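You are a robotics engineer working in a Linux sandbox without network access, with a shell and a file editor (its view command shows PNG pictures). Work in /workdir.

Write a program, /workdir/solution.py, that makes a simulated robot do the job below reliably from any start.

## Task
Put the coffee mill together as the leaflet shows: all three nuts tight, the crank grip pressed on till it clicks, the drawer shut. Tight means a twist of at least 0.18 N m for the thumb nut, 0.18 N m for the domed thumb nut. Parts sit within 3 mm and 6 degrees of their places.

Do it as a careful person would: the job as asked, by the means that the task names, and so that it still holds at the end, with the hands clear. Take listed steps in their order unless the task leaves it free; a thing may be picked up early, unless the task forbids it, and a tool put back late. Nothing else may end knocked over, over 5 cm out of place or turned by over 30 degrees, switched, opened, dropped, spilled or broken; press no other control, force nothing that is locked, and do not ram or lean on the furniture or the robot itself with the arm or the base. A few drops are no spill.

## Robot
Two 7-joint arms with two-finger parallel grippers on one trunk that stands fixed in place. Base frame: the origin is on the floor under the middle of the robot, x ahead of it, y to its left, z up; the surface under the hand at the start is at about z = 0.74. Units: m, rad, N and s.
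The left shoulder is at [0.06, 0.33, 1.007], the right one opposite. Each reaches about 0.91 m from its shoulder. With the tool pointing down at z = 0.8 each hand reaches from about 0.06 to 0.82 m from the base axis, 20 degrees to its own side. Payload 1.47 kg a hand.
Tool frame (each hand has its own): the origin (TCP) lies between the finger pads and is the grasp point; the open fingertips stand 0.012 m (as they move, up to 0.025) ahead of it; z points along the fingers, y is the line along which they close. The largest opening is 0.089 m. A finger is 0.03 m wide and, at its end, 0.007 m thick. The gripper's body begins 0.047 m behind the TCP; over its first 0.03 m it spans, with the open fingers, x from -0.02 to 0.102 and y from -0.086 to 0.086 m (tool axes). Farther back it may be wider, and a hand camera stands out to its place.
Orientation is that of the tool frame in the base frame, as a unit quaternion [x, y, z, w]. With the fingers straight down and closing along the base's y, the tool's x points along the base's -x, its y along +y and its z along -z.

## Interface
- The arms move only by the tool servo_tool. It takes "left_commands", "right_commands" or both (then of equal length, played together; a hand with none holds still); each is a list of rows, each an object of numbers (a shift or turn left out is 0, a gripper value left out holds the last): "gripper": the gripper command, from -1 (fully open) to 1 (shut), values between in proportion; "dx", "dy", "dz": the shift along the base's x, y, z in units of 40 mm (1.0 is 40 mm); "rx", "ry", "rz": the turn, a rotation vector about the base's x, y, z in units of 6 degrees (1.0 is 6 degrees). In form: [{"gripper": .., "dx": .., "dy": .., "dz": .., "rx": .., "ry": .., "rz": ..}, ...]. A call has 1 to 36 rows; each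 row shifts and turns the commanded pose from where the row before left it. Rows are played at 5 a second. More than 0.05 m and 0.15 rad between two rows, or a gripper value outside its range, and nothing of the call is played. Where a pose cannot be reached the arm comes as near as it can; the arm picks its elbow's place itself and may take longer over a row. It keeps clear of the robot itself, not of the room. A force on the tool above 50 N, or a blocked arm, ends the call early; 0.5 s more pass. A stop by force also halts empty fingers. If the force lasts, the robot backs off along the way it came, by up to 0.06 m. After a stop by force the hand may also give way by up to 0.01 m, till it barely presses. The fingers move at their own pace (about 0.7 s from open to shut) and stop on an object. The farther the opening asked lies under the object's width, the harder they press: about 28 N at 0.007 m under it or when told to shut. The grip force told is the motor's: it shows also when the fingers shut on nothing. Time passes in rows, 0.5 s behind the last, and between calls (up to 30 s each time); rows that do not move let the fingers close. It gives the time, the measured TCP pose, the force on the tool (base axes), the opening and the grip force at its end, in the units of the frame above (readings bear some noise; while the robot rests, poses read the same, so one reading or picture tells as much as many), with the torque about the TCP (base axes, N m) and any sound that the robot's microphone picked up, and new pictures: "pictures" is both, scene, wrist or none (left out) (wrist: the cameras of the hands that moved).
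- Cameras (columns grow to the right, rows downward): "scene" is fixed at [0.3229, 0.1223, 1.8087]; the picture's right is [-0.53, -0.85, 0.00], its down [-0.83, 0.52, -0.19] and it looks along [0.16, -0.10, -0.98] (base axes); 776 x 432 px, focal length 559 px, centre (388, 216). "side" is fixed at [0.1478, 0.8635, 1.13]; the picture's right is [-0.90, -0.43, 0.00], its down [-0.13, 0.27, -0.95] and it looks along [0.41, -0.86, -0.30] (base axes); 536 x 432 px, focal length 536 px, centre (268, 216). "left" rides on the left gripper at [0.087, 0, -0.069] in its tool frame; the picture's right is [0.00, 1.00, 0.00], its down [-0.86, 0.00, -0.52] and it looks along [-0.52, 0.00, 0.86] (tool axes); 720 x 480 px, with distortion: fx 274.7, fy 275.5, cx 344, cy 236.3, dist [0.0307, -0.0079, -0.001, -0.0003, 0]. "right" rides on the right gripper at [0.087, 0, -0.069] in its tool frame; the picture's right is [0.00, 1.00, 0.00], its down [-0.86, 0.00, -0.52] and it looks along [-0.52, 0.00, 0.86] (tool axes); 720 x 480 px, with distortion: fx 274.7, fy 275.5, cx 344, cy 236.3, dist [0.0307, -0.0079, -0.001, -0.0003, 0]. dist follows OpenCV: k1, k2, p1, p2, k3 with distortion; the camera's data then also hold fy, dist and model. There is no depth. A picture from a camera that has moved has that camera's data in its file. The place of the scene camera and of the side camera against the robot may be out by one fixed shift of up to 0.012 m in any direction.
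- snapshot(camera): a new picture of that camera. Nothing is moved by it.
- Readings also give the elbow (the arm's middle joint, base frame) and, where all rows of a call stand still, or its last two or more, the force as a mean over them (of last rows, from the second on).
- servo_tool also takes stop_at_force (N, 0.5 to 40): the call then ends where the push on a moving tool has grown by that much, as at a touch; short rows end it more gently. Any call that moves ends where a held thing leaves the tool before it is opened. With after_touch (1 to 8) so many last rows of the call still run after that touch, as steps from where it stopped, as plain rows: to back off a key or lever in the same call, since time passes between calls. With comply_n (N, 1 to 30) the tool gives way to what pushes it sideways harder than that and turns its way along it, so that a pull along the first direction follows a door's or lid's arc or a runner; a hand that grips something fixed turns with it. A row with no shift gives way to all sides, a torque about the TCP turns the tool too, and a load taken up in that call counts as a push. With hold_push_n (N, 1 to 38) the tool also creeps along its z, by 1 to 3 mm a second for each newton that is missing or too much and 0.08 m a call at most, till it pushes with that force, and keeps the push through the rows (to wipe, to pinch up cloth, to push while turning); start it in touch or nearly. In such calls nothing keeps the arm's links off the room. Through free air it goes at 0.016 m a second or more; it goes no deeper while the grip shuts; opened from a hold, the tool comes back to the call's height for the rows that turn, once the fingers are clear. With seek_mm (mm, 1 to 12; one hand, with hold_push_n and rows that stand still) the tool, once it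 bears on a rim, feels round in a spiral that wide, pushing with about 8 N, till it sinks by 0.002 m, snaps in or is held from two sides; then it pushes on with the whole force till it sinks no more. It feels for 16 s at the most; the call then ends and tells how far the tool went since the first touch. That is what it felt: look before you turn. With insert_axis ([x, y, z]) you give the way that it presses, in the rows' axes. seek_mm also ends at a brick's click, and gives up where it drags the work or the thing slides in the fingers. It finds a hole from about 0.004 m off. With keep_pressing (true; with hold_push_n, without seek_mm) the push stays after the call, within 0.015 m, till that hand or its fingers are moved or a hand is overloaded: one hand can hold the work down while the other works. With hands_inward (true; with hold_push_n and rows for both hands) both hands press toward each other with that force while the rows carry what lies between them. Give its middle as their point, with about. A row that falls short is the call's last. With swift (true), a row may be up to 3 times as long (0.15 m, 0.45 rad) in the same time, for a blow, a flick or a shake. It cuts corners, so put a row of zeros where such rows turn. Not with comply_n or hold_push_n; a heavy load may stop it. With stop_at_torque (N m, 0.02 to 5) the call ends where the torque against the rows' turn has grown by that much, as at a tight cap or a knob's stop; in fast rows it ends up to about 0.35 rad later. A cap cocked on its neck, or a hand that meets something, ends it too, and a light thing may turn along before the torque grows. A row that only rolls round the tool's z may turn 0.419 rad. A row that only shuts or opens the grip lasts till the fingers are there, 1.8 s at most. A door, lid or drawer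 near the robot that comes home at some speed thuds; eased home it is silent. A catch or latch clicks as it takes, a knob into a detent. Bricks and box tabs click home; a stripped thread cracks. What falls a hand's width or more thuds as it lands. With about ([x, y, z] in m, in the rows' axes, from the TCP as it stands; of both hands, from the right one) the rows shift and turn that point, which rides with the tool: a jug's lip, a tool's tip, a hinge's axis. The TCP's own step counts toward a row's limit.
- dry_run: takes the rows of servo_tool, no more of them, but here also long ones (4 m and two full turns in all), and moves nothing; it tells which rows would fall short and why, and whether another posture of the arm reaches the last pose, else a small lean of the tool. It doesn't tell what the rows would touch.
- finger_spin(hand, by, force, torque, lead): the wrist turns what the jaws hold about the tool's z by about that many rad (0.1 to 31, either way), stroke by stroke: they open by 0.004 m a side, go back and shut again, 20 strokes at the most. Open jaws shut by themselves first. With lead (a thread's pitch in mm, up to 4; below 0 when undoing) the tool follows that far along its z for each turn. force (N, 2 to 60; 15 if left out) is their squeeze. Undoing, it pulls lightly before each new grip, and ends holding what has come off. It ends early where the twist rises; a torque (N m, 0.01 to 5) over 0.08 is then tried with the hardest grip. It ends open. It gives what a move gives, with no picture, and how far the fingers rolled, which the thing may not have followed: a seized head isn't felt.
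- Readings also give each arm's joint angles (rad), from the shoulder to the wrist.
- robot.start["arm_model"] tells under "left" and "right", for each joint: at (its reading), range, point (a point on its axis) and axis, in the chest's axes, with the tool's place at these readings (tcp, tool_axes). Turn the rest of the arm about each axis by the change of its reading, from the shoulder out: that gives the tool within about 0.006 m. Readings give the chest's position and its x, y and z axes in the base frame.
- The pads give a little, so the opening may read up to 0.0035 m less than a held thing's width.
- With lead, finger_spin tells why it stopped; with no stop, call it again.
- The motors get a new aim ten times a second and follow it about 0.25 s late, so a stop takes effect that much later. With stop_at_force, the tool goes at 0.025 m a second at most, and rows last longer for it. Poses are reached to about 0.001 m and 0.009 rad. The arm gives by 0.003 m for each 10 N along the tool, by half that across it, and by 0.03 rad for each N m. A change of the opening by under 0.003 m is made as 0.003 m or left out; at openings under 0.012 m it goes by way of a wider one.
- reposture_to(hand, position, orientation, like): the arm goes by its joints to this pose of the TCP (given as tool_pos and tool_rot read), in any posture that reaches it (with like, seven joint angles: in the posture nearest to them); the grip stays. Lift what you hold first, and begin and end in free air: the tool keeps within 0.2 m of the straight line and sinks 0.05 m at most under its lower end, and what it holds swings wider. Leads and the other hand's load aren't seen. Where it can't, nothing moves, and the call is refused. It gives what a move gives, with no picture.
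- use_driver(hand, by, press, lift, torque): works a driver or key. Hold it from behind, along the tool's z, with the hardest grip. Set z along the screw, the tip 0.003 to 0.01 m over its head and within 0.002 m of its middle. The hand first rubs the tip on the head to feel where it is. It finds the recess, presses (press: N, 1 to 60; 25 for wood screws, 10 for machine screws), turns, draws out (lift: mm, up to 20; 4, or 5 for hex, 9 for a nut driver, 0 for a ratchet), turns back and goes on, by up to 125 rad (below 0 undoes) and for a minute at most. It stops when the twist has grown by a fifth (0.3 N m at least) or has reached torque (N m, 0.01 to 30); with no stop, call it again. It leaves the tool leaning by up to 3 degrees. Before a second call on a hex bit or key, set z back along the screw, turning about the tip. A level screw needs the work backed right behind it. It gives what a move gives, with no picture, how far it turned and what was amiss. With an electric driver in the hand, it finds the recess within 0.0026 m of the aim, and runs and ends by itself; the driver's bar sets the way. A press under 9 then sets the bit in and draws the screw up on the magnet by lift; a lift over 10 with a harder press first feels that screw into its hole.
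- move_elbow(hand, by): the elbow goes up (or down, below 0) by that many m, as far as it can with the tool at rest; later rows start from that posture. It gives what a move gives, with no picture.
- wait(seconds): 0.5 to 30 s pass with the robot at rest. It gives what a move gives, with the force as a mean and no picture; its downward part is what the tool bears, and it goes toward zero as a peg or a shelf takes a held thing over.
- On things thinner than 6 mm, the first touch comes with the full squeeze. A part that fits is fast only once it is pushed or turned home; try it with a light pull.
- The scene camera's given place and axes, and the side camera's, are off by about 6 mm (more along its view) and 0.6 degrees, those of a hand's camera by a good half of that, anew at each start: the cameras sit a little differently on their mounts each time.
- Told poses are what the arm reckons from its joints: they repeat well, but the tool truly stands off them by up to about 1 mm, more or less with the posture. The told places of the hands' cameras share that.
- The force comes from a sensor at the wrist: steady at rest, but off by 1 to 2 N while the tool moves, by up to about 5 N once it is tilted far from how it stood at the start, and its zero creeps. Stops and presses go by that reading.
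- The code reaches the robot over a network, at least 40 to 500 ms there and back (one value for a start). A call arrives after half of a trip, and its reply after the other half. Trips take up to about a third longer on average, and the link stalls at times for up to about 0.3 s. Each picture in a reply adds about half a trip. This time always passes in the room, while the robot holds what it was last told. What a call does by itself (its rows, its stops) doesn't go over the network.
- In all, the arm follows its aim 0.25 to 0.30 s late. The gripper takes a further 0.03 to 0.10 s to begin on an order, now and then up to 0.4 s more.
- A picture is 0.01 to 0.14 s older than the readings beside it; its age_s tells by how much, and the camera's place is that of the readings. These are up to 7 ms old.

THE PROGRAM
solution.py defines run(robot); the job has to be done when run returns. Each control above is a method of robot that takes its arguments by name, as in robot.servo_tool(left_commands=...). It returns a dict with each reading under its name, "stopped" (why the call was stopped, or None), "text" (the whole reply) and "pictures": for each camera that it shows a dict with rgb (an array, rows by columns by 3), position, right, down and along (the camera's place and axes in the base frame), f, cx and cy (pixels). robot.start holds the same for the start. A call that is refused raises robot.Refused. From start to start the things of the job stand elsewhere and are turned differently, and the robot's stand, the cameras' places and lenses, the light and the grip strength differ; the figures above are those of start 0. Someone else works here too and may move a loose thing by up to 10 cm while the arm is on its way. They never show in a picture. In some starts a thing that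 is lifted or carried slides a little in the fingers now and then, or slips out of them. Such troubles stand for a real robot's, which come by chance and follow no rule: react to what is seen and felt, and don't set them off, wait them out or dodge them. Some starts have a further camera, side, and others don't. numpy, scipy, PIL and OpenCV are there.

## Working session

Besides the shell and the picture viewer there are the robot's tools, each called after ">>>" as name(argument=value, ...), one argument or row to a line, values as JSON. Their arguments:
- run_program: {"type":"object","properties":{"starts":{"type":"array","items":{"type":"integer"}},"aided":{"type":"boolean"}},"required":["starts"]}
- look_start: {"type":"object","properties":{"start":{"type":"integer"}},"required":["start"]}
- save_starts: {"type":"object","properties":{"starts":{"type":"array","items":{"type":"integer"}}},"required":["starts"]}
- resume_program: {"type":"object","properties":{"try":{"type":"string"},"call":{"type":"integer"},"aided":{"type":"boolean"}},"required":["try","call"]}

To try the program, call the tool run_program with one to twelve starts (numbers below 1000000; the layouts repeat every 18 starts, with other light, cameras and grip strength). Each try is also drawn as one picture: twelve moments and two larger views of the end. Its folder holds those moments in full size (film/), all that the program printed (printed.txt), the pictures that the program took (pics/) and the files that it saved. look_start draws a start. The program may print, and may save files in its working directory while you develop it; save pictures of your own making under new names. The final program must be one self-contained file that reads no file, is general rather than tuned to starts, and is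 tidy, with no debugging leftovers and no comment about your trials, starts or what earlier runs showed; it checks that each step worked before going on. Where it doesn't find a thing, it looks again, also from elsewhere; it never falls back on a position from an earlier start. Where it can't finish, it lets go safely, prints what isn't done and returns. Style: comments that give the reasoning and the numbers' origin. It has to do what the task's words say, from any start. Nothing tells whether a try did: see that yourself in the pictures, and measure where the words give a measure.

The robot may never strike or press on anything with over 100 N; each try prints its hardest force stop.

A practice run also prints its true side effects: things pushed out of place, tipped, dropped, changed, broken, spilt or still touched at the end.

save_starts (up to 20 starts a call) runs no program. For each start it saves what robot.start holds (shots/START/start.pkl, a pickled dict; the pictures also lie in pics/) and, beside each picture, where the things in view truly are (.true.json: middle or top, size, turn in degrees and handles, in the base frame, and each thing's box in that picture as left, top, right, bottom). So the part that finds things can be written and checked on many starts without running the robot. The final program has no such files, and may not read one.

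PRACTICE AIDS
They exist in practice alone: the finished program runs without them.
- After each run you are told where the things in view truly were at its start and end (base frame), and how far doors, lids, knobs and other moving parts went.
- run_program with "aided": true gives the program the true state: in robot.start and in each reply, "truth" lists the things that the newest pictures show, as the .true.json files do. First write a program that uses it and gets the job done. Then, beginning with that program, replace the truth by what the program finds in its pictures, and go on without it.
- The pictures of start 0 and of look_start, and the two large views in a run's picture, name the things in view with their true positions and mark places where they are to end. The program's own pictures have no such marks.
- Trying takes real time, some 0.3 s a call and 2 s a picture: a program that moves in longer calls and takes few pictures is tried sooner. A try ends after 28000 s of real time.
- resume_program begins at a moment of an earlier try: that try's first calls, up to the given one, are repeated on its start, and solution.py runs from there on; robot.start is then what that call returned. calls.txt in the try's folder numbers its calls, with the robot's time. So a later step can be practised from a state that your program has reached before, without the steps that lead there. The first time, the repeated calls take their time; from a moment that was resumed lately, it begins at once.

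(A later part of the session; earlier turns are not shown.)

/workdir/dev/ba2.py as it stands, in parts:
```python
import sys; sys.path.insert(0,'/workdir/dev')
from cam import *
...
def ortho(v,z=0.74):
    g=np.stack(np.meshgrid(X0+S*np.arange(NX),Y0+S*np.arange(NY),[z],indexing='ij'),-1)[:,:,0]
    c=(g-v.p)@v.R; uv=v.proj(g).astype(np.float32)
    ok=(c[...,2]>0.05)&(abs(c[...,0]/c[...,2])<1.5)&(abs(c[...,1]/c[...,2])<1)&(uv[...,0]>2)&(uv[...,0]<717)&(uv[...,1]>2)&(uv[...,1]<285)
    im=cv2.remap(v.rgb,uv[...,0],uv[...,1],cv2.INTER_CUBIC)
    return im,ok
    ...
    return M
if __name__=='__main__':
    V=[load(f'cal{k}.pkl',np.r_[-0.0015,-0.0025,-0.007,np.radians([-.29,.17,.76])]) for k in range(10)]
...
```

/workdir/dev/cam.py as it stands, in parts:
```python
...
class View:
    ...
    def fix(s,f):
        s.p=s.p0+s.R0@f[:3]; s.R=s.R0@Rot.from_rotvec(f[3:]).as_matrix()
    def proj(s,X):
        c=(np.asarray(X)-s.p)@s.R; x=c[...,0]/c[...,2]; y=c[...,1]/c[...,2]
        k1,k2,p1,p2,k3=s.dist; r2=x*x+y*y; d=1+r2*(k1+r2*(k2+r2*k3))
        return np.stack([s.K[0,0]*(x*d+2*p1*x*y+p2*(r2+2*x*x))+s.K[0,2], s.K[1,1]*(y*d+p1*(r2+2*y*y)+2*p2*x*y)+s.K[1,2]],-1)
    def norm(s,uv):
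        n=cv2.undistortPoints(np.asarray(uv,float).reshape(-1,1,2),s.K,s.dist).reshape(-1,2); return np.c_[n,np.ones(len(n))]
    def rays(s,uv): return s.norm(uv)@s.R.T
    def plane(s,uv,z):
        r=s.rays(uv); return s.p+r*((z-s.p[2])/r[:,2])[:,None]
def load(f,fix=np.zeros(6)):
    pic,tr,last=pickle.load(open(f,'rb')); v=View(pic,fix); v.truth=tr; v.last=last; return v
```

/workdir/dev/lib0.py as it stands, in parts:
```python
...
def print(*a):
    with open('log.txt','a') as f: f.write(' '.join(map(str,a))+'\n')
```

View /workdir/view/a.png

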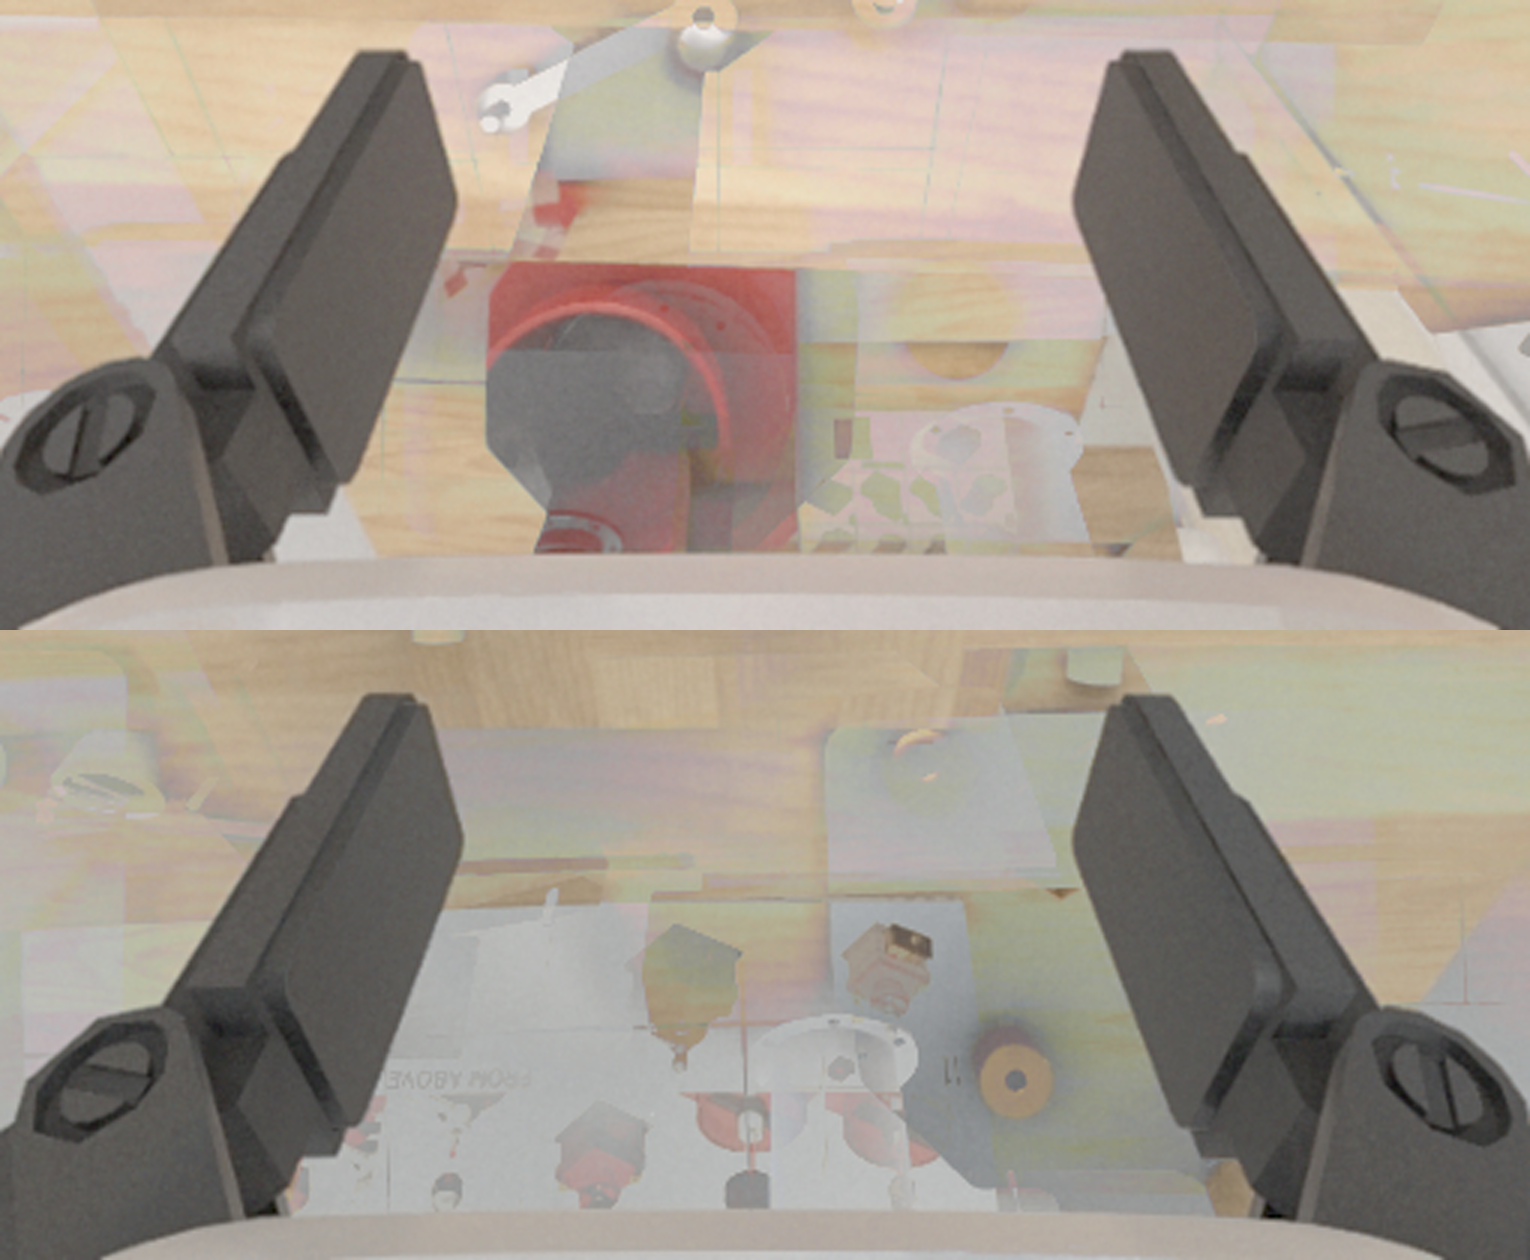

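View /workdir/view/b.png

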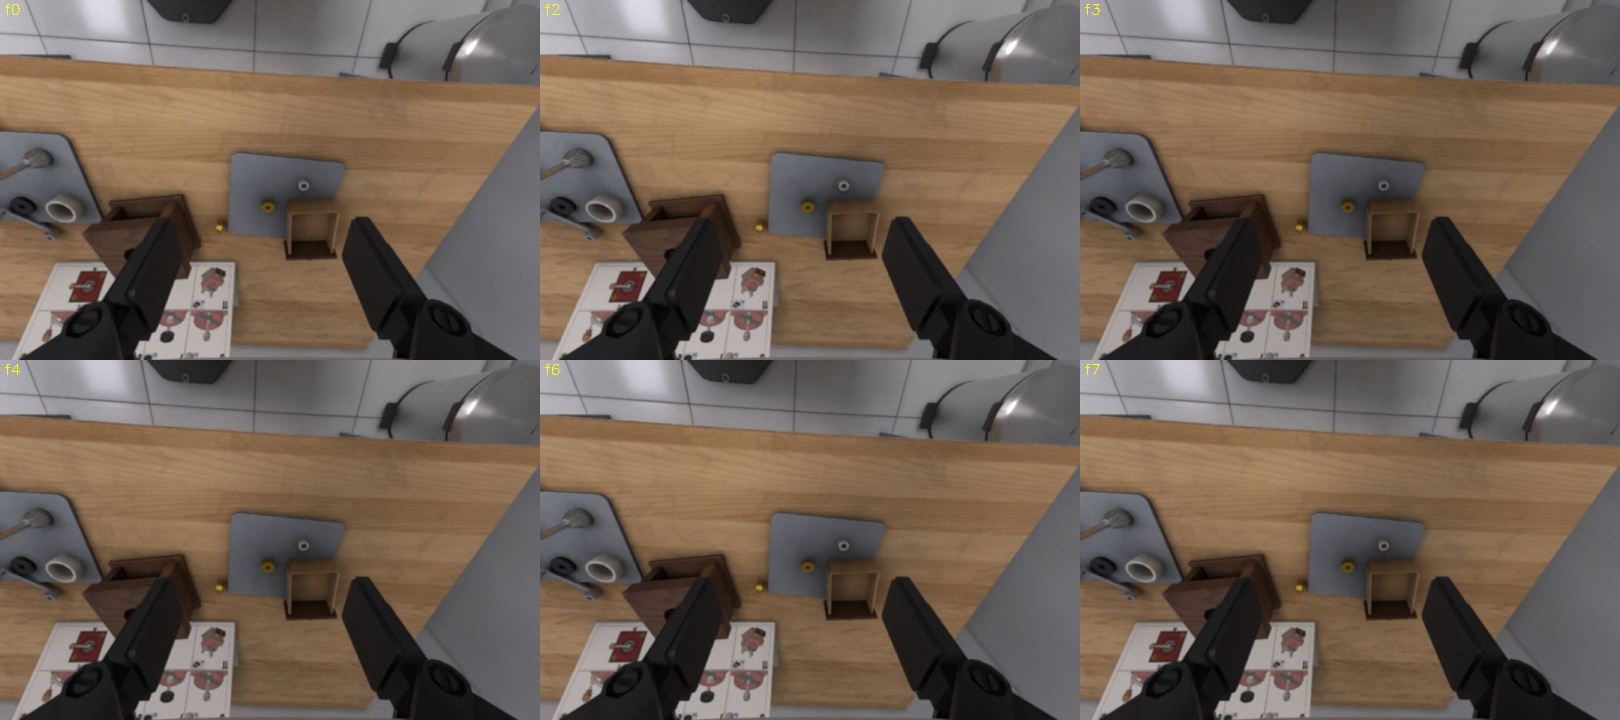

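```bash
cd /workdir; cat > dev/ba3.py <<'E'
import sys,glob; sys.path.insert(0,'/workdir/dev')
from cam import *
import ba2
from scipy.optimize import least_squares
ba2.X0,ba2.Y0,ba2.NX,ba2.NY=0.28,-0.65,620,1450
def pairs(V,R=22):
    O=[]
    for v in V:
        im,ok=ba2.ortho(v); f=im.astype(np.float32)+4; g=np.log(f.sum(2)); hp=cv2.GaussianBlur(g,(0,0),1.0)-cv2.GaussianBlur(g,(0,0),5)
        rb=np.log(f[...,0]/f[...,2]); rg=np.log(f[...,0]/f[...,1]); wood=ok&(rb>0.3)&(rg<0.45)&(f.sum(2)>170)
        O.append((hp,cv2.erode(wood.astype(np.uint8),np.ones((55,55)))))
    M=[];S=0.001
    for i in range(len(V)):
        for j in range(max(0,i-8),i):
            A=[];B=[]
            for x,y in np.argwhere((O[i][1]&O[j][1])[50:-50:25,50:-50:25])*25+50:
                r=cv2.matchTemplate(O[j][0][x-20-R:x+21+R,y-20-R:y+21+R],O[i][0][x-20:x+21,y-20:y+21],cv2.TM_CCOEFF_NORMED)
                a,b=np.unravel_index(r.argmax(),r.shape)
                if r.max()>0.7 and 0<a<2*R and 0<b<2*R:
                    H=np.array([[r[a+1,b]+r[a-1,b]-2*r[a,b],(r[a+1,b+1]+r[a-1,b-1]-r[a+1,b-1]-r[a-1,b+1])/4],[0,r[a,b+1]+r[a,b-1]-2*r[a,b]]]);H[1,0]=H[0,1]
                    if np.linalg.eigvalsh(H).max()>-0.006: continue
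                    d=np.array([a-R,b-R])-np.linalg.solve(H,[(r[a+1,b]-r[a-1,b])/2,(r[a,b+1]-r[a,b-1])/2])
                    A.append([ba2.X0+S*x,ba2.Y0+S*y,0.74]);B.append([ba2.X0+S*(x+d[0]),ba2.Y0+S*(y+d[1]),0.74])
            if len(A)>2: M.append((i,j,V[i].norm(V[i].proj(np.array(A))),V[j].norm(V[j].proj(np.array(B)))))
    return M
def solve(V,M,x0):
    I=np.concatenate([[i]*len(a) for i,j,a,b in M]);J=np.concatenate([[j]*len(a) for i,j,a,b in M]);A=np.vstack([m[2] for m in M]);B=np.vstack([m[3] for m in M])
    P0=np.array([v.p0 for v in V]);R0=np.array([v.R0 for v in V])
    def res(x):
        R=R0@Rot.from_rotvec(x[3:6]).as_matrix(); P=P0+R0@x[:3]+x[7:].reshape(-1,3)
        r=np.einsum('nij,nj->ni',R[I],A); X=P[I]+r*((x[6]-P[I,2])/r[:,2])[:,None]
        c=np.einsum('nji,nj->ni',R[J],X-P[J]); e=(c[:,:2]/c[:,2:]-B[:,:2])*275
        return np.r_[e.ravel()/0.3,x[7:]/0.0006,(x[6]-0.74)/0.0003]
    x=np.r_[x0,0.74,np.zeros(3*len(V))]
    n=2*len(I)
    for sc in (20,8,4,2,1,1,1):
        r=res(x); Jm=np.array([(res(x+1e-6*e)-r)/1e-6 for e in np.eye(len(x))]).T
        w=np.ones(len(r)); w[:n]=np.repeat(1/(1+(r[:n].reshape(-1,2)**2).sum(1)/sc**2),2)
        x-=np.linalg.solve(Jm.T@(w[:,None]*Jm)+np.diag(np.r_[[1/0.005**2]*3,[1/0.01**2]*3,np.zeros(len(x)-6)]),Jm.T@(w*r))
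    return x,np.median(abs(r[:n]))*0.3,len(I)
if __name__=='__main__':
    out={}
    for d in sorted(glob.glob('/workdir/runs/00[67]_*')):
        for h in('right','left'):
            fs=[f'{d}/s{k}_{h}.pkl' for k in(0,1,3,4)]+[f for f in sorted(glob.glob(d+'/c_*.pkl')) if (h=='left')==any(n in f for n in('c_thumb','bush','drawer','body'))]
            V=[load(f) for f in fs]
            x,e,n=solve(V[:4],pairs(V[:4]),np.zeros(6)); xs=x[:6]
            for v in V: v.fix(xs)
            x,e2,n2=solve(V,pairs(V,6),xs)
            print(d[-8:],h,np.round(x[:3]*1000,1),np.round(np.degrees(x[3:6]),2),'| d',np.round((xs-x[:6])[:3]*1000,1),np.round(np.degrees(xs-x[:6])[3:],2),n,n2,round(e2,2),np.round(x[7:].std()*1000,2),round(x[6],4),flush=True)
            out[d,h]=x[:6]
    pickle.dump(out,open('/workdir/dev/cal_ref.pkl','wb'))
E
time python3 dev/ba3.py
```

```text
6_start0 right [-0.8  0.9 -0.9] [-0.39 -0.04  0.21] | d [ 2.1 -0.6  0.9] [-0.08 -0.2  -0.02] 102 837 0.09 0.27 0.7399
6_start0 left [ 2.5 -2.4 -1.4] [0.26 0.19 0.07] | d [-0.7  0.7  0.2] [ 0.08 -0.02  0.01] 78 392 0.18 0.21 0.74
6_start1 right [-2.1  1.6  7.3] [-0.21  0.13 -0.11] | d [ 0.3  0.8 -0.3] [ 0.14 -0.03  0.02] 140 881 0.13 0.37 0.74
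6_start1 left [2.8 0.9 1. ] [-0.57 -0.21 -0.44] | d [ 0.2  0.2 -3.1] [ 0.01 -0.01 -0.03] 224 1010 0.17 0.63 0.74
6_start2 right [-0.4  0.4  3. ] [0.29 0.02 0.23] | d [ 0.2  0.1 -0.3] [-0.03 -0.    0.01] 171 702 0.1 0.31 0.7401
6_start2 left [ 2.4  3.7 -2.9] [-0.   -0.15 -0.09] | d [ 0.2 -0.6  0.4] [-0.08  0.   -0.06] 191 622 0.12 0.2 0.7399
6_start4 right [ 0.3 -0.8 -5.6] [-0.05  0.14 -0.19] | d [ 0.   0.5 -1.2] [ 0.04 -0.01  0.03] 156 474 0.09 0.18 0.7401
6_start4 left [ 3.2  0.2 -9.7] [ 0.04  0.22 -0.17] | d [0.3 0.4 0.4] [ 0.07 -0.02 -0.01] 134 546 0.12 0.19 0.7399
_start10 right [-3.3 -2.8 -3.6] [-0.34 -0.11 -0.01] | d [ 0.3 -0.3 -1.1] [-0.05 -0.04  0.06] 80 624 0.11 0.15 0.74
_start10 left [1.5 1.6 3.2] [ 0.04 -0.15  0.17] | d [0.3 0.3 1. ] [ 0.05 -0.03  0.03] 192 581 0.08 0.2 0.74
_start11 right [-0.6 -3.7 -4.2] [-0.27  0.17 -0.02] | d [ 0.1 -0.4 -0.3] [-0.06 -0.02 -0.01] 117 1111 0.08 0.22 0.74
_start11 left [-0.9  5.9 -2.8] [ 0.41 -0.63  0.  ] | d [-4.7 -0.2  2.6] [0.04 0.35 0.48] 17 214 0.08 0.16 0.7399
_start12 right [ 0.3 -0.1 -7. ] [-0.22  0.09 -0.13] | d [-1.2 -0.8 -1.7] [-0.28 -0.    0.03] 65 586 0.17 0.22 0.7401
_start12 left [-1.4  2.5 -0.4] [-0.05  0.08  0.07] | d [ 0.1 -0.1  0.7] [-0.04 -0.01 -0.03] 258 886 0.06 0.17 0.7399
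_start13 right [-0.9  4.  -2.5] [ 0.05 -0.03  0.01] | d [ 0.2  0.1 -0.2] [ 0.02 -0.05 -0.03] 175 1055 0.09 0.25 0.74
_start13 left [ 1.7 -0.  -3.7] [ 0.18 -0.06  0.28] | d [0.1 0.  0.2] [ 0.01 -0.01 -0.05] 225 1367 0.08 0.13 0.74
_start16 right [-0.  -2.7 -0.3] [-0.26 -0.2  -0.  ] | d [ 0.2 -0.5  0.3] [-0.09 -0.01  0.04] 180 917 0.09 0.21 0.74
_start16 left [ 0.9  0.8 -3.4] [0.12 0.29 0.08] | d [ 0.  -0.1  1.2] [-0.    0.01 -0.03] 306 893 0.06 0.17 0.7399
_start17 right [ 0.3  1.4 -0.5] [-0.06 -0.43 -0.12] | d [0.4 0.8 1.1] [ 0.14 -0.05  0.02] 156 1209 0.09 0.3 0.74
_start17 left [ 1.1 -2.4 -2.5] [-0.04  0.19  0.41] | d [-0.2  0.1  0.8] [0.02 0.02 0.01] 200 998 0.09 0.16 0.7399
7_start3 right [-0.9 -2.2 -8. ] [-0.24  0.18  0.42] | d [ 0.2 -0.2 -0.2] [-0.03 -0.01 -0.01] 101 883 0.09 0.27 0.74
7_start3 left [-1.5  1.3  3.4] [ 0.12 -0.46  0.03] | d [ 0.6 -0.  -0.5] [-0.03 -0.09  0.07] 194 773 0.12 0.32 0.74
7_start5 right [  1.   -0.7 -10.9] [-0.07  0.03  0.14] | d [1.1 0.2 0.3] [ 0.02 -0.11 -0.01] 123 1272 0.07 0.25 0.74
7_start5 left [-1.6  4.   0.8] [-0.17  0.17 -0.32] | d [-0.2  0.4  0.5] [ 0.05  0.05 -0.05] 179 1145 0.11 0.16 0.74
7_start6 right [ 0.7  1.9 -0.6] [ 0.32 -0.34  0.14] | d [0.5 0.5 0. ] [ 0.08 -0.01 -0.07] 230 725 0.14 0.37 0.74
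7_start6 left [-0.  -0.9 -2.6] [-0.19 -0.08 -0.02] | d [ 0.2 -0.   2.1] [ 0.01 -0.04  0.11] 263 684 0.12 0.38 0.7397
7_start7 right [ 2.8 -0.3  2.3] [-0.2  -0.18  0.21] | d [ 0.2  0.2 -0.8] [ 0.01 -0.02 -0.  ] 172 715 0.12 0.21 0.7401
7_start7 left [-0.  -0.4  5.1] [-0.06  0.22  0.06] | d [ 0.4 -0.2  1.3] [-0.04 -0.02 -0.08] 237 890 0.15 0.22 0.7399
7_start8 right [1.2 0.6 2.4] [ 0.24  0.23 -0.19] | d [-0.1 -0.3 -0.7] [-0.05  0.04 -0.12] 126 919 0.07 0.27 0.74
7_start8 left [  0.   -0.6 -11.1] [-0.07 -0.15 -0.06] | d [-0.   0.1  0.7] [ 0.02  0.02 -0.08] 222 929 0.07 0.2 0.7399
7_start9 right [-3.7  3.6  2.4] [ 0.03  0.15 -0.02] | d [ 0.3 -0.1  0. ] [-0.02 -0.04  0.08] 118 679 0.08 0.24 0.74
7_start9 left [-1.5  0.1 -4.5] [-0.3   0.22  0.24] | d [ 0.4 -0.3  1.2] [-0.05 -0.03  0.01] 122 1307 0.15 0.18 0.7399/workdir/dev/ba2.py:7: RuntimeWarning: overflow encountered in cast
  c=(g-v.p)@v.R; uv=v.proj(g).astype(np.float32)

real	1m4.406s
user	1m4.746s
sys	0m7.305s
```

```bash
cd /workdir; cat > dev/fing.py <<'E'
import sys,glob; sys.path.insert(0,'/workdir/dev')
from cam import *
ref=pickle.load(open('/workdir/dev/cal_ref.pkl','rb'))
P=[];Rr=[]
for f in glob.glob('/workdir/runs/007_start[3-7]/c_*.pkl'):
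    v=load(f); h='left' if any(n in f for n in('c_thumb','bush','drawer','body')) else 'right'
    R=Rot.from_quat(v.last[h+'_tool_rot']).as_matrix(); P.append(R.T@(v.p0-v.last[h+'_tool_pos'])); Rr.append(R.T@v.R0)
print(np.median(P,0),np.std(P,0)); Rm=Rot.from_matrix(np.array(Rr)).mean().as_matrix(); print(Rm); Pm=np.median(P,0)
acc={}
for (d,h),x in ref.items():
    V=[load(f'{d}/s{k}_{h}.pkl') for k in range(5)]
    g=np.median([v.rgb.mean(2) for v in V],0).astype(np.float32)
    v=V[0]; v.p0=Pm; v.R0=Rm; v.fix(x); w=v.last[h+'_gripper_width']/2
    for sg in(-1,1):
        a,b=np.meshgrid(np.arange(-0.03,0.03,1e-4),np.arange(-0.05,0.03,1e-4))
        for nm,X in(('in',np.stack([a,a*0+sg*w,b],-1)),('out',np.stack([a*0+0.015,sg*(w+a),b],-1))):
            uv=v.proj(X).astype(np.float32); im=cv2.remap(g,uv[...,0],uv[...,1],cv2.INTER_CUBIC)
            acc.setdefault((nm,sg),[]).append(im)
ims=[]
for k,L in acc.items():
    m=np.mean(L,0); im=cv2.cvtColor(np.clip((m/255)**0.5*300,0,255).astype(np.uint8),cv2.COLOR_GRAY2BGR)
    for i in range(0,800,50): cv2.line(im,(0,i),(599,i),(0,0,255) if i==500 else (255,150,0),1)
    for i in range(0,600,50): cv2.line(im,(i,0),(i,799),(0,0,255) if i==300 else (255,150,0),1)
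    ims.append(im)
    if k[0]=='in':
        t=[np.argmax(np.gradient(cv2.GaussianBlur(i,(0,0),3)[560:680,220:380].mean(1)))*0.1+6 for i in L]; print(k,'tip z',np.mean(t),np.std(t))
        t=[np.argmin(np.gradient(cv2.GaussianBlur(i,(0,0),3)[350:550,80:220].mean(0)))*0.1-22 for i in L]; print(k,'far x',np.mean(t),np.std(t))
cv2.imwrite('/workdir/view/a.png',np.hstack([ims[0],ims[1]]))
E
python3 dev/fing.py
```

```text
[ 8.67390876e-02 -9.13027476e-05 -6.89520298e-02] [0.0009444  0.00058113 0.0008402 ]
[[ 5.18081683e-06 -8.55879844e-01 -5.17174721e-01]
 [ 9.99999982e-01  1.02880595e-04 -1.60241031e-04]
 [ 1.90354312e-04 -5.17174711e-01  8.55879829e-01]]
('in', -1) tip z 10.684375 0.8355796547158146
('in', -1) far x -14.434375 0.5834216822976329
('in', 1) tip z 10.334375000000001 0.7808686569295764
('in', 1) far x -14.056249999999999 0.573877981368862/workdir/dev/fing.py:21: RuntimeWarning: invalid value encountered in sqrt
  m=np.mean(L,0); im=cv2.cvtColor(np.clip((m/255)**0.5*300,0,255).astype(np.uint8),cv2.COLOR_GRAY2BGR)
/workdir/dev/fing.py:21: RuntimeWarning: invalid value encountered in cast
  m=np.mean(L,0); im=cv2.cvtColor(np.clip((m/255)**0.5*300,0,255).astype(np.uint8),cv2.COLOR_GRAY2BGR)
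```

View /workdir/view/a.png

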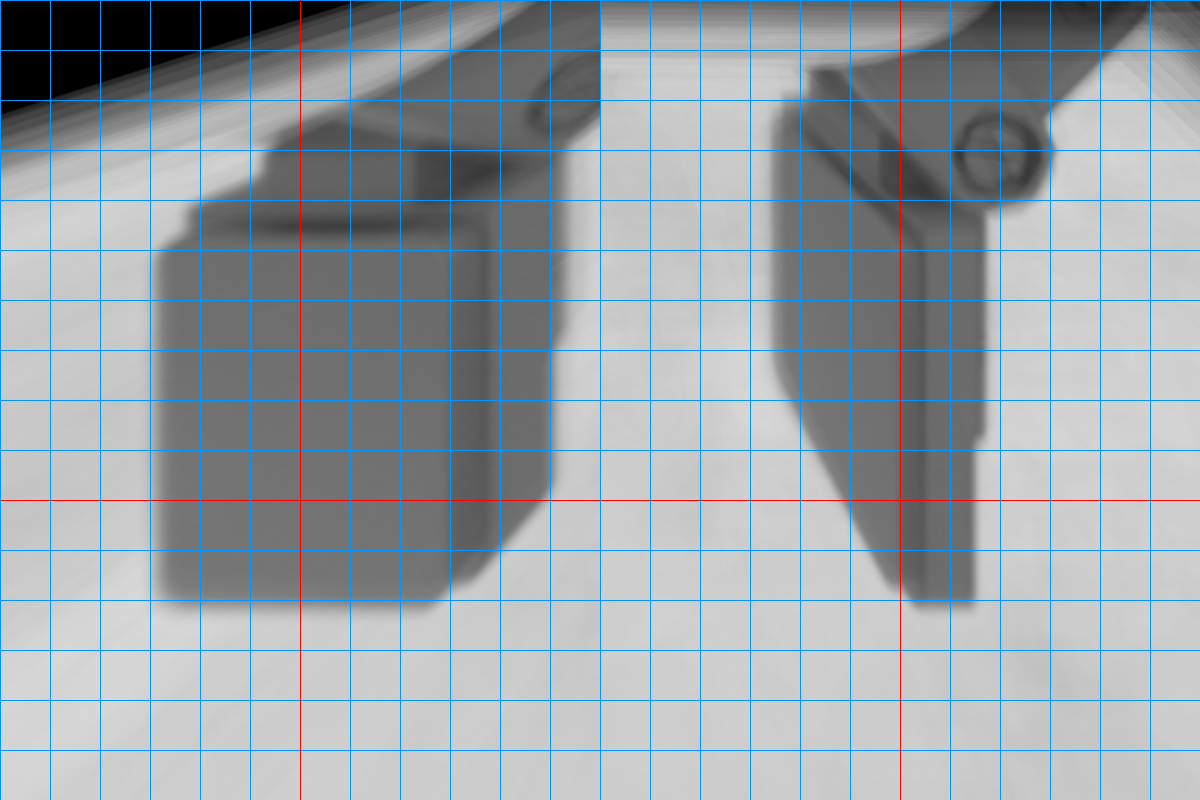

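```bash
cd /workdir; cat > dev/fing2.py <<'E'
import sys,glob; sys.path.insert(0,'/workdir/dev')
from cam import *
ref=pickle.load(open('/workdir/dev/cal_ref.pkl','rb'))
for s in range(4):
    d=pickle.load(open(f'/workdir/shots/{s}/start.pkl','rb'))
    for h in('left','right'):
        v=View(d['pictures'][h]); R=Rot.from_quat(d[h+'_tool_rot']).as_matrix(); print(s,h,np.round(R.T@(v.p0-d[h+'_tool_pos'])*1000,2),np.round(np.degrees(Rot.from_matrix(R.T@v.R0).as_euler('xyz')),2))
for k in range(8):
    v=load(f'/workdir/runs/008_start14/g{k}.pkl');h='right';d=v.last; R=Rot.from_quat(d[h+'_tool_rot']).as_matrix(); print(np.round(R.T@(v.p0-d[h+'_tool_pos'])*1000,2),end='')
Pm=np.array([0.0868,0,-0.069]); Rm=np.array([[0,-.85588,-.51717],[1,0,0],[0,-.51717,.85588]])
print()
for gam in(1,2.2):
  out=[]
  for (d,h),x in ref.items():
    V=[load(f'{d}/s{k}_{h}.pkl') for k in range(5)]
    g=np.median([((v.rgb/255.)**gam).mean(2) for v in V],0).astype(np.float32)
    v=V[0]; v.p0=Pm; v.R0=Rm; v.fix(x); w=v.last[h+'_gripper_width']/2
    row=[]
    for sg in(-1,1):
        for A,B,n in(([-.011,w,.011],[.011,w,.011],[0,0,1]),([-.015,w,-.02],[-.015,w,.007],[-1,0,0]),([.015,w+.0075,-.004],[.015,w+.0075,.009],[0,1,0]),([.015,w+.0085,-.026],[.015,w+.0085,-.009],[0,1,0]),([.015,w+.003,.011],[.015,w+.006,.011],[0,0,1])):
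            t=np.arange(-0.004,0.004,5e-5); X=(np.linspace(A,B,20)[:,None]+t[:,None]*np.array(n))*[1,sg,1]
            uv=v.proj(X).astype(np.float32); p=cv2.remap(g,uv[...,0],uv[...,1],cv2.INTER_LINEAR).mean(0)
            gr=np.gradient(p); gr=np.maximum(gr-0.3*gr.max(),0); row.append((gr*t).sum()/gr.sum()*1000)
    out.append(row)
  out=np.array(out); print(gam,np.round(out.mean(0),2),np.round(out.std(0),2),np.round(((out[:,2]+out[:,7])/2).std(),2))
E
python3 dev/fing2.py
```

```text
0 left [ 87.3   0.6 -68.5] [-3.116e+01 -1.000e-02  8.990e+01]
0 right [ 86.66   0.97 -69.87] [-3.115e+01 -3.000e-02  8.994e+01]
1 left [ 86.56  -0.56 -68.87] [-3.110e+01 -8.000e-02  8.993e+01]
1 right [ 86.8  -0.6 -69.7] [-31.14  -0.12  89.92]
2 left [ 87.1  -0.8 -68.6] [-3.112e+01 -3.000e-02  8.988e+01]
2 right [ 87.66  -0.09 -69.48] [-3.110e+01 -7.000e-02  8.989e+01]
3 left [ 87.34   0.5  -68.63] [-3.119e+01  2.000e-02  8.998e+01]
3 right [ 87.     0.77 -69.4 ] [-3.115e+01 -1.000e-02  9.004e+01]
[ 87.55  -0.11 -69.7 ][ 87.3   -0.3  -70.17][ 87.4   -0.31 -70.17][ 87.62  -0.57 -69.56][ 86.21  -0.92 -69.63][ 86.51  -1.04 -69.74][ 86.51  -1.04 -69.74][ 86.33  -0.83 -69.5 ]
1 [-0.16 -0.37  0.02  0.1  -0.33 -0.91 -1.23  0.45  0.5  -0.39] [0.82 0.58 0.33 0.44 0.65 0.78 0.57 0.33 0.5  0.61] 0.26
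2.2 [ 0.05 -0.1   0.18  0.22 -0.14 -0.7  -0.97  0.59  0.62 -0.21] [0.82 0.56 0.35 0.45 0.64 0.78 0.58 0.36 0.5  0.58] 0.28
```

```bash
cd /workdir; cat > dev/t1.py <<'E'
import sys,glob; sys.path.insert(0,'/workdir/dev')
from cam import *
Rm=np.array([[0,-.85588,-.51717],[1,0,0],[0,-.51717,.85588]])
np.set_printoptions(precision=2,suppress=True)
for d in sorted(glob.glob('/workdir/runs/00[67]_*'))[:7]:
    for h in('right','left'):
        fs=[f'{d}/s{k}_{h}.pkl' for k in range(5)]+[f for f in sorted(glob.glob(d+'/c_*.pkl')) if (h=='left')==any(n in f for n in('c_thumb','bush','drawer','body'))]
        A=[];b=[]
        for f in fs:
            v=load(f); R=v.R0@Rm.T; A.append(np.c_[R,np.eye(3)]); b.append(v.p0-v.last[h+'_tool_pos'])
        A=np.vstack(A);b=np.concatenate(b); x=np.linalg.lstsq(A,b,rcond=None)[0]; r=(A@x-b).reshape(-1,3)*1000
        print(d[-7:],h,x*1000,np.median(abs(r),0))
E
python3 dev/t1.py
```

```text
_start0 right [ 86.9    0.05 -70.52   0.26   0.65  -0.82] [0.08 0.25 0.14]
_start0 left [ 86.24   0.36 -68.2   -0.27   0.15   0.3 ] [0.16 0.33 0.23]
_start1 right [ 86.66   0.05 -69.69  -0.1   -0.58   0.19] [0.14 0.23 0.15]
_start1 left [ 86.89  -0.06 -69.41   0.14  -0.85  -0.95] [0.17 0.31 0.19]
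_start2 right [ 86.7    0.16 -69.13  -0.83  -0.04   0.61] [0.14 0.2  0.14]
_start2 left [ 86.74   0.07 -69.31  -0.57  -0.42  -0.76] [0.15 0.18 0.14]
_start4 right [ 86.8    0.17 -70.39   0.03   0.71  -0.9 ] [0.19 0.38 0.34]
_start4 left [ 86.38  -0.14 -68.29  -0.64   0.58  -0.32] [0.19 0.17 0.17]
start10 right [ 86.85   0.11 -69.86   0.46   0.12  -0.27] [0.21 0.23 0.11]
start10 left [ 86.42   0.18 -67.96   0.01   0.15   0.64] [0.14 0.23 0.19]
start11 right [ 86.8    0.2  -69.33  -0.52  -0.72   0.36] [0.14 0.26 0.2 ]
start11 left [ 87.39   0.01 -69.14   0.03  -0.77  -1.12] [0.14 0.09 0.11]
start12 right [ 86.68  -0.17 -69.5    0.8    0.29   0.11] [0.13 0.31 0.23]
start12 left [ 86.81  -0.24 -69.62   0.36   0.72  -1.09] [0.16 0.24 0.16]
```

```bash
cd /workdir
cat > dev/rect.py <<'E'
import sys,glob; sys.path.insert(0,'/workdir/dev')
from cam import *
ref=pickle.load(open('/workdir/dev/cal_ref.pkl','rb'))
def fixof(s,h):
    for (d,hh),x in ref.items():
        if d.endswith(f'start{s}') and hh==h: return x
def rect(v,o,ex,ey,xr,yr,sc,grid=5,gam=0.75):
    a,b=np.meshgrid(np.arange(xr[0]*sc,xr[1]*sc)/sc,-np.arange(-yr[1]*sc,-yr[0]*sc)/sc)
    X=np.array(o)+(a[...,None]*np.array(ex)+b[...,None]*np.array(ey))/1000
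    uv=v.proj(X).astype(np.float32); im=cv2.remap(v.rgb[:,:,::-1],uv[...,0],uv[...,1],cv2.INTER_CUBIC); im=((im/255.)**gam*255).astype(np.uint8)
    ov=im.copy()
    for x in range(-200,200,grid): cv2.line(ov,(int((x-xr[0])*sc),0),(int((x-xr[0])*sc),9999),(0,0,255) if x==0 else (255,255,0) if x%(2*grid)==0 else (255,0,0),1)
    for y in range(-200,200,grid): cv2.line(ov,(0,int((yr[1]-y)*sc)),(9999,int((yr[1]-y)*sc)),(0,0,255) if y==0 else (255,255,0) if y%(2*grid)==0 else (255,0,0),1)
    return cv2.addWeighted(im,0.7,ov,0.3,0)
def axisplane(v,c,ax):
    ax=np.array(ax,float)/np.linalg.norm(ax); n=np.cross(ax,v.p-c); return ax,n/np.linalg.norm(n)
def stack(ims,cols):
    H=max(i.shape[0] for i in ims);W=max(i.shape[1] for i in ims)
    ims=[cv2.copyMakeBorder(i,0,H-i.shape[0]+3,0,W-i.shape[1]+3,0) for i in ims]
    while len(ims)%cols: ims.append(ims[0]*0)
    return np.vstack([np.hstack(ims[i:i+cols]) for i in range(0,len(ims),cols)])
def tri(obs):
    A=0;b=0
    for v,uv in obs:
        r=v.rays([uv])[0]; r/=np.linalg.norm(r); M=np.eye(3)-np.outer(r,r); A=A+M; b=b+M@v.p
    return np.linalg.solve(A,b)
E
cat > dev/t2.py <<'E'
from rect import *
L=lambda n,h='right':load(f'/workdir/runs/004_start8/{n}.pkl',fixof(8,h))
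v0,v1=L('spindle_0_0'),L('spindle_0_1')
c=np.array([0.367,-0.004,0.754]); tip=v1.plane([[110+(1276-768)/1.6,128/1.6]],0.7425)[0]; ax=(tip-c); print(tip,np.linalg.norm(ax))
ims=[]
for v in(v0,v1,L('dome_0_1')):
    a,n=axisplane(v,c,ax); ims.append(rect(v,c-a*0.06,a,n,(-10,130),(-20,20),10))
cv2.imwrite('/workdir/view/a.png',stack(ims,1))
E
cd dev; python3 t2.py
```

```text
[0.32321    0.03410206 0.7425    ] 0.05917416111041628
```

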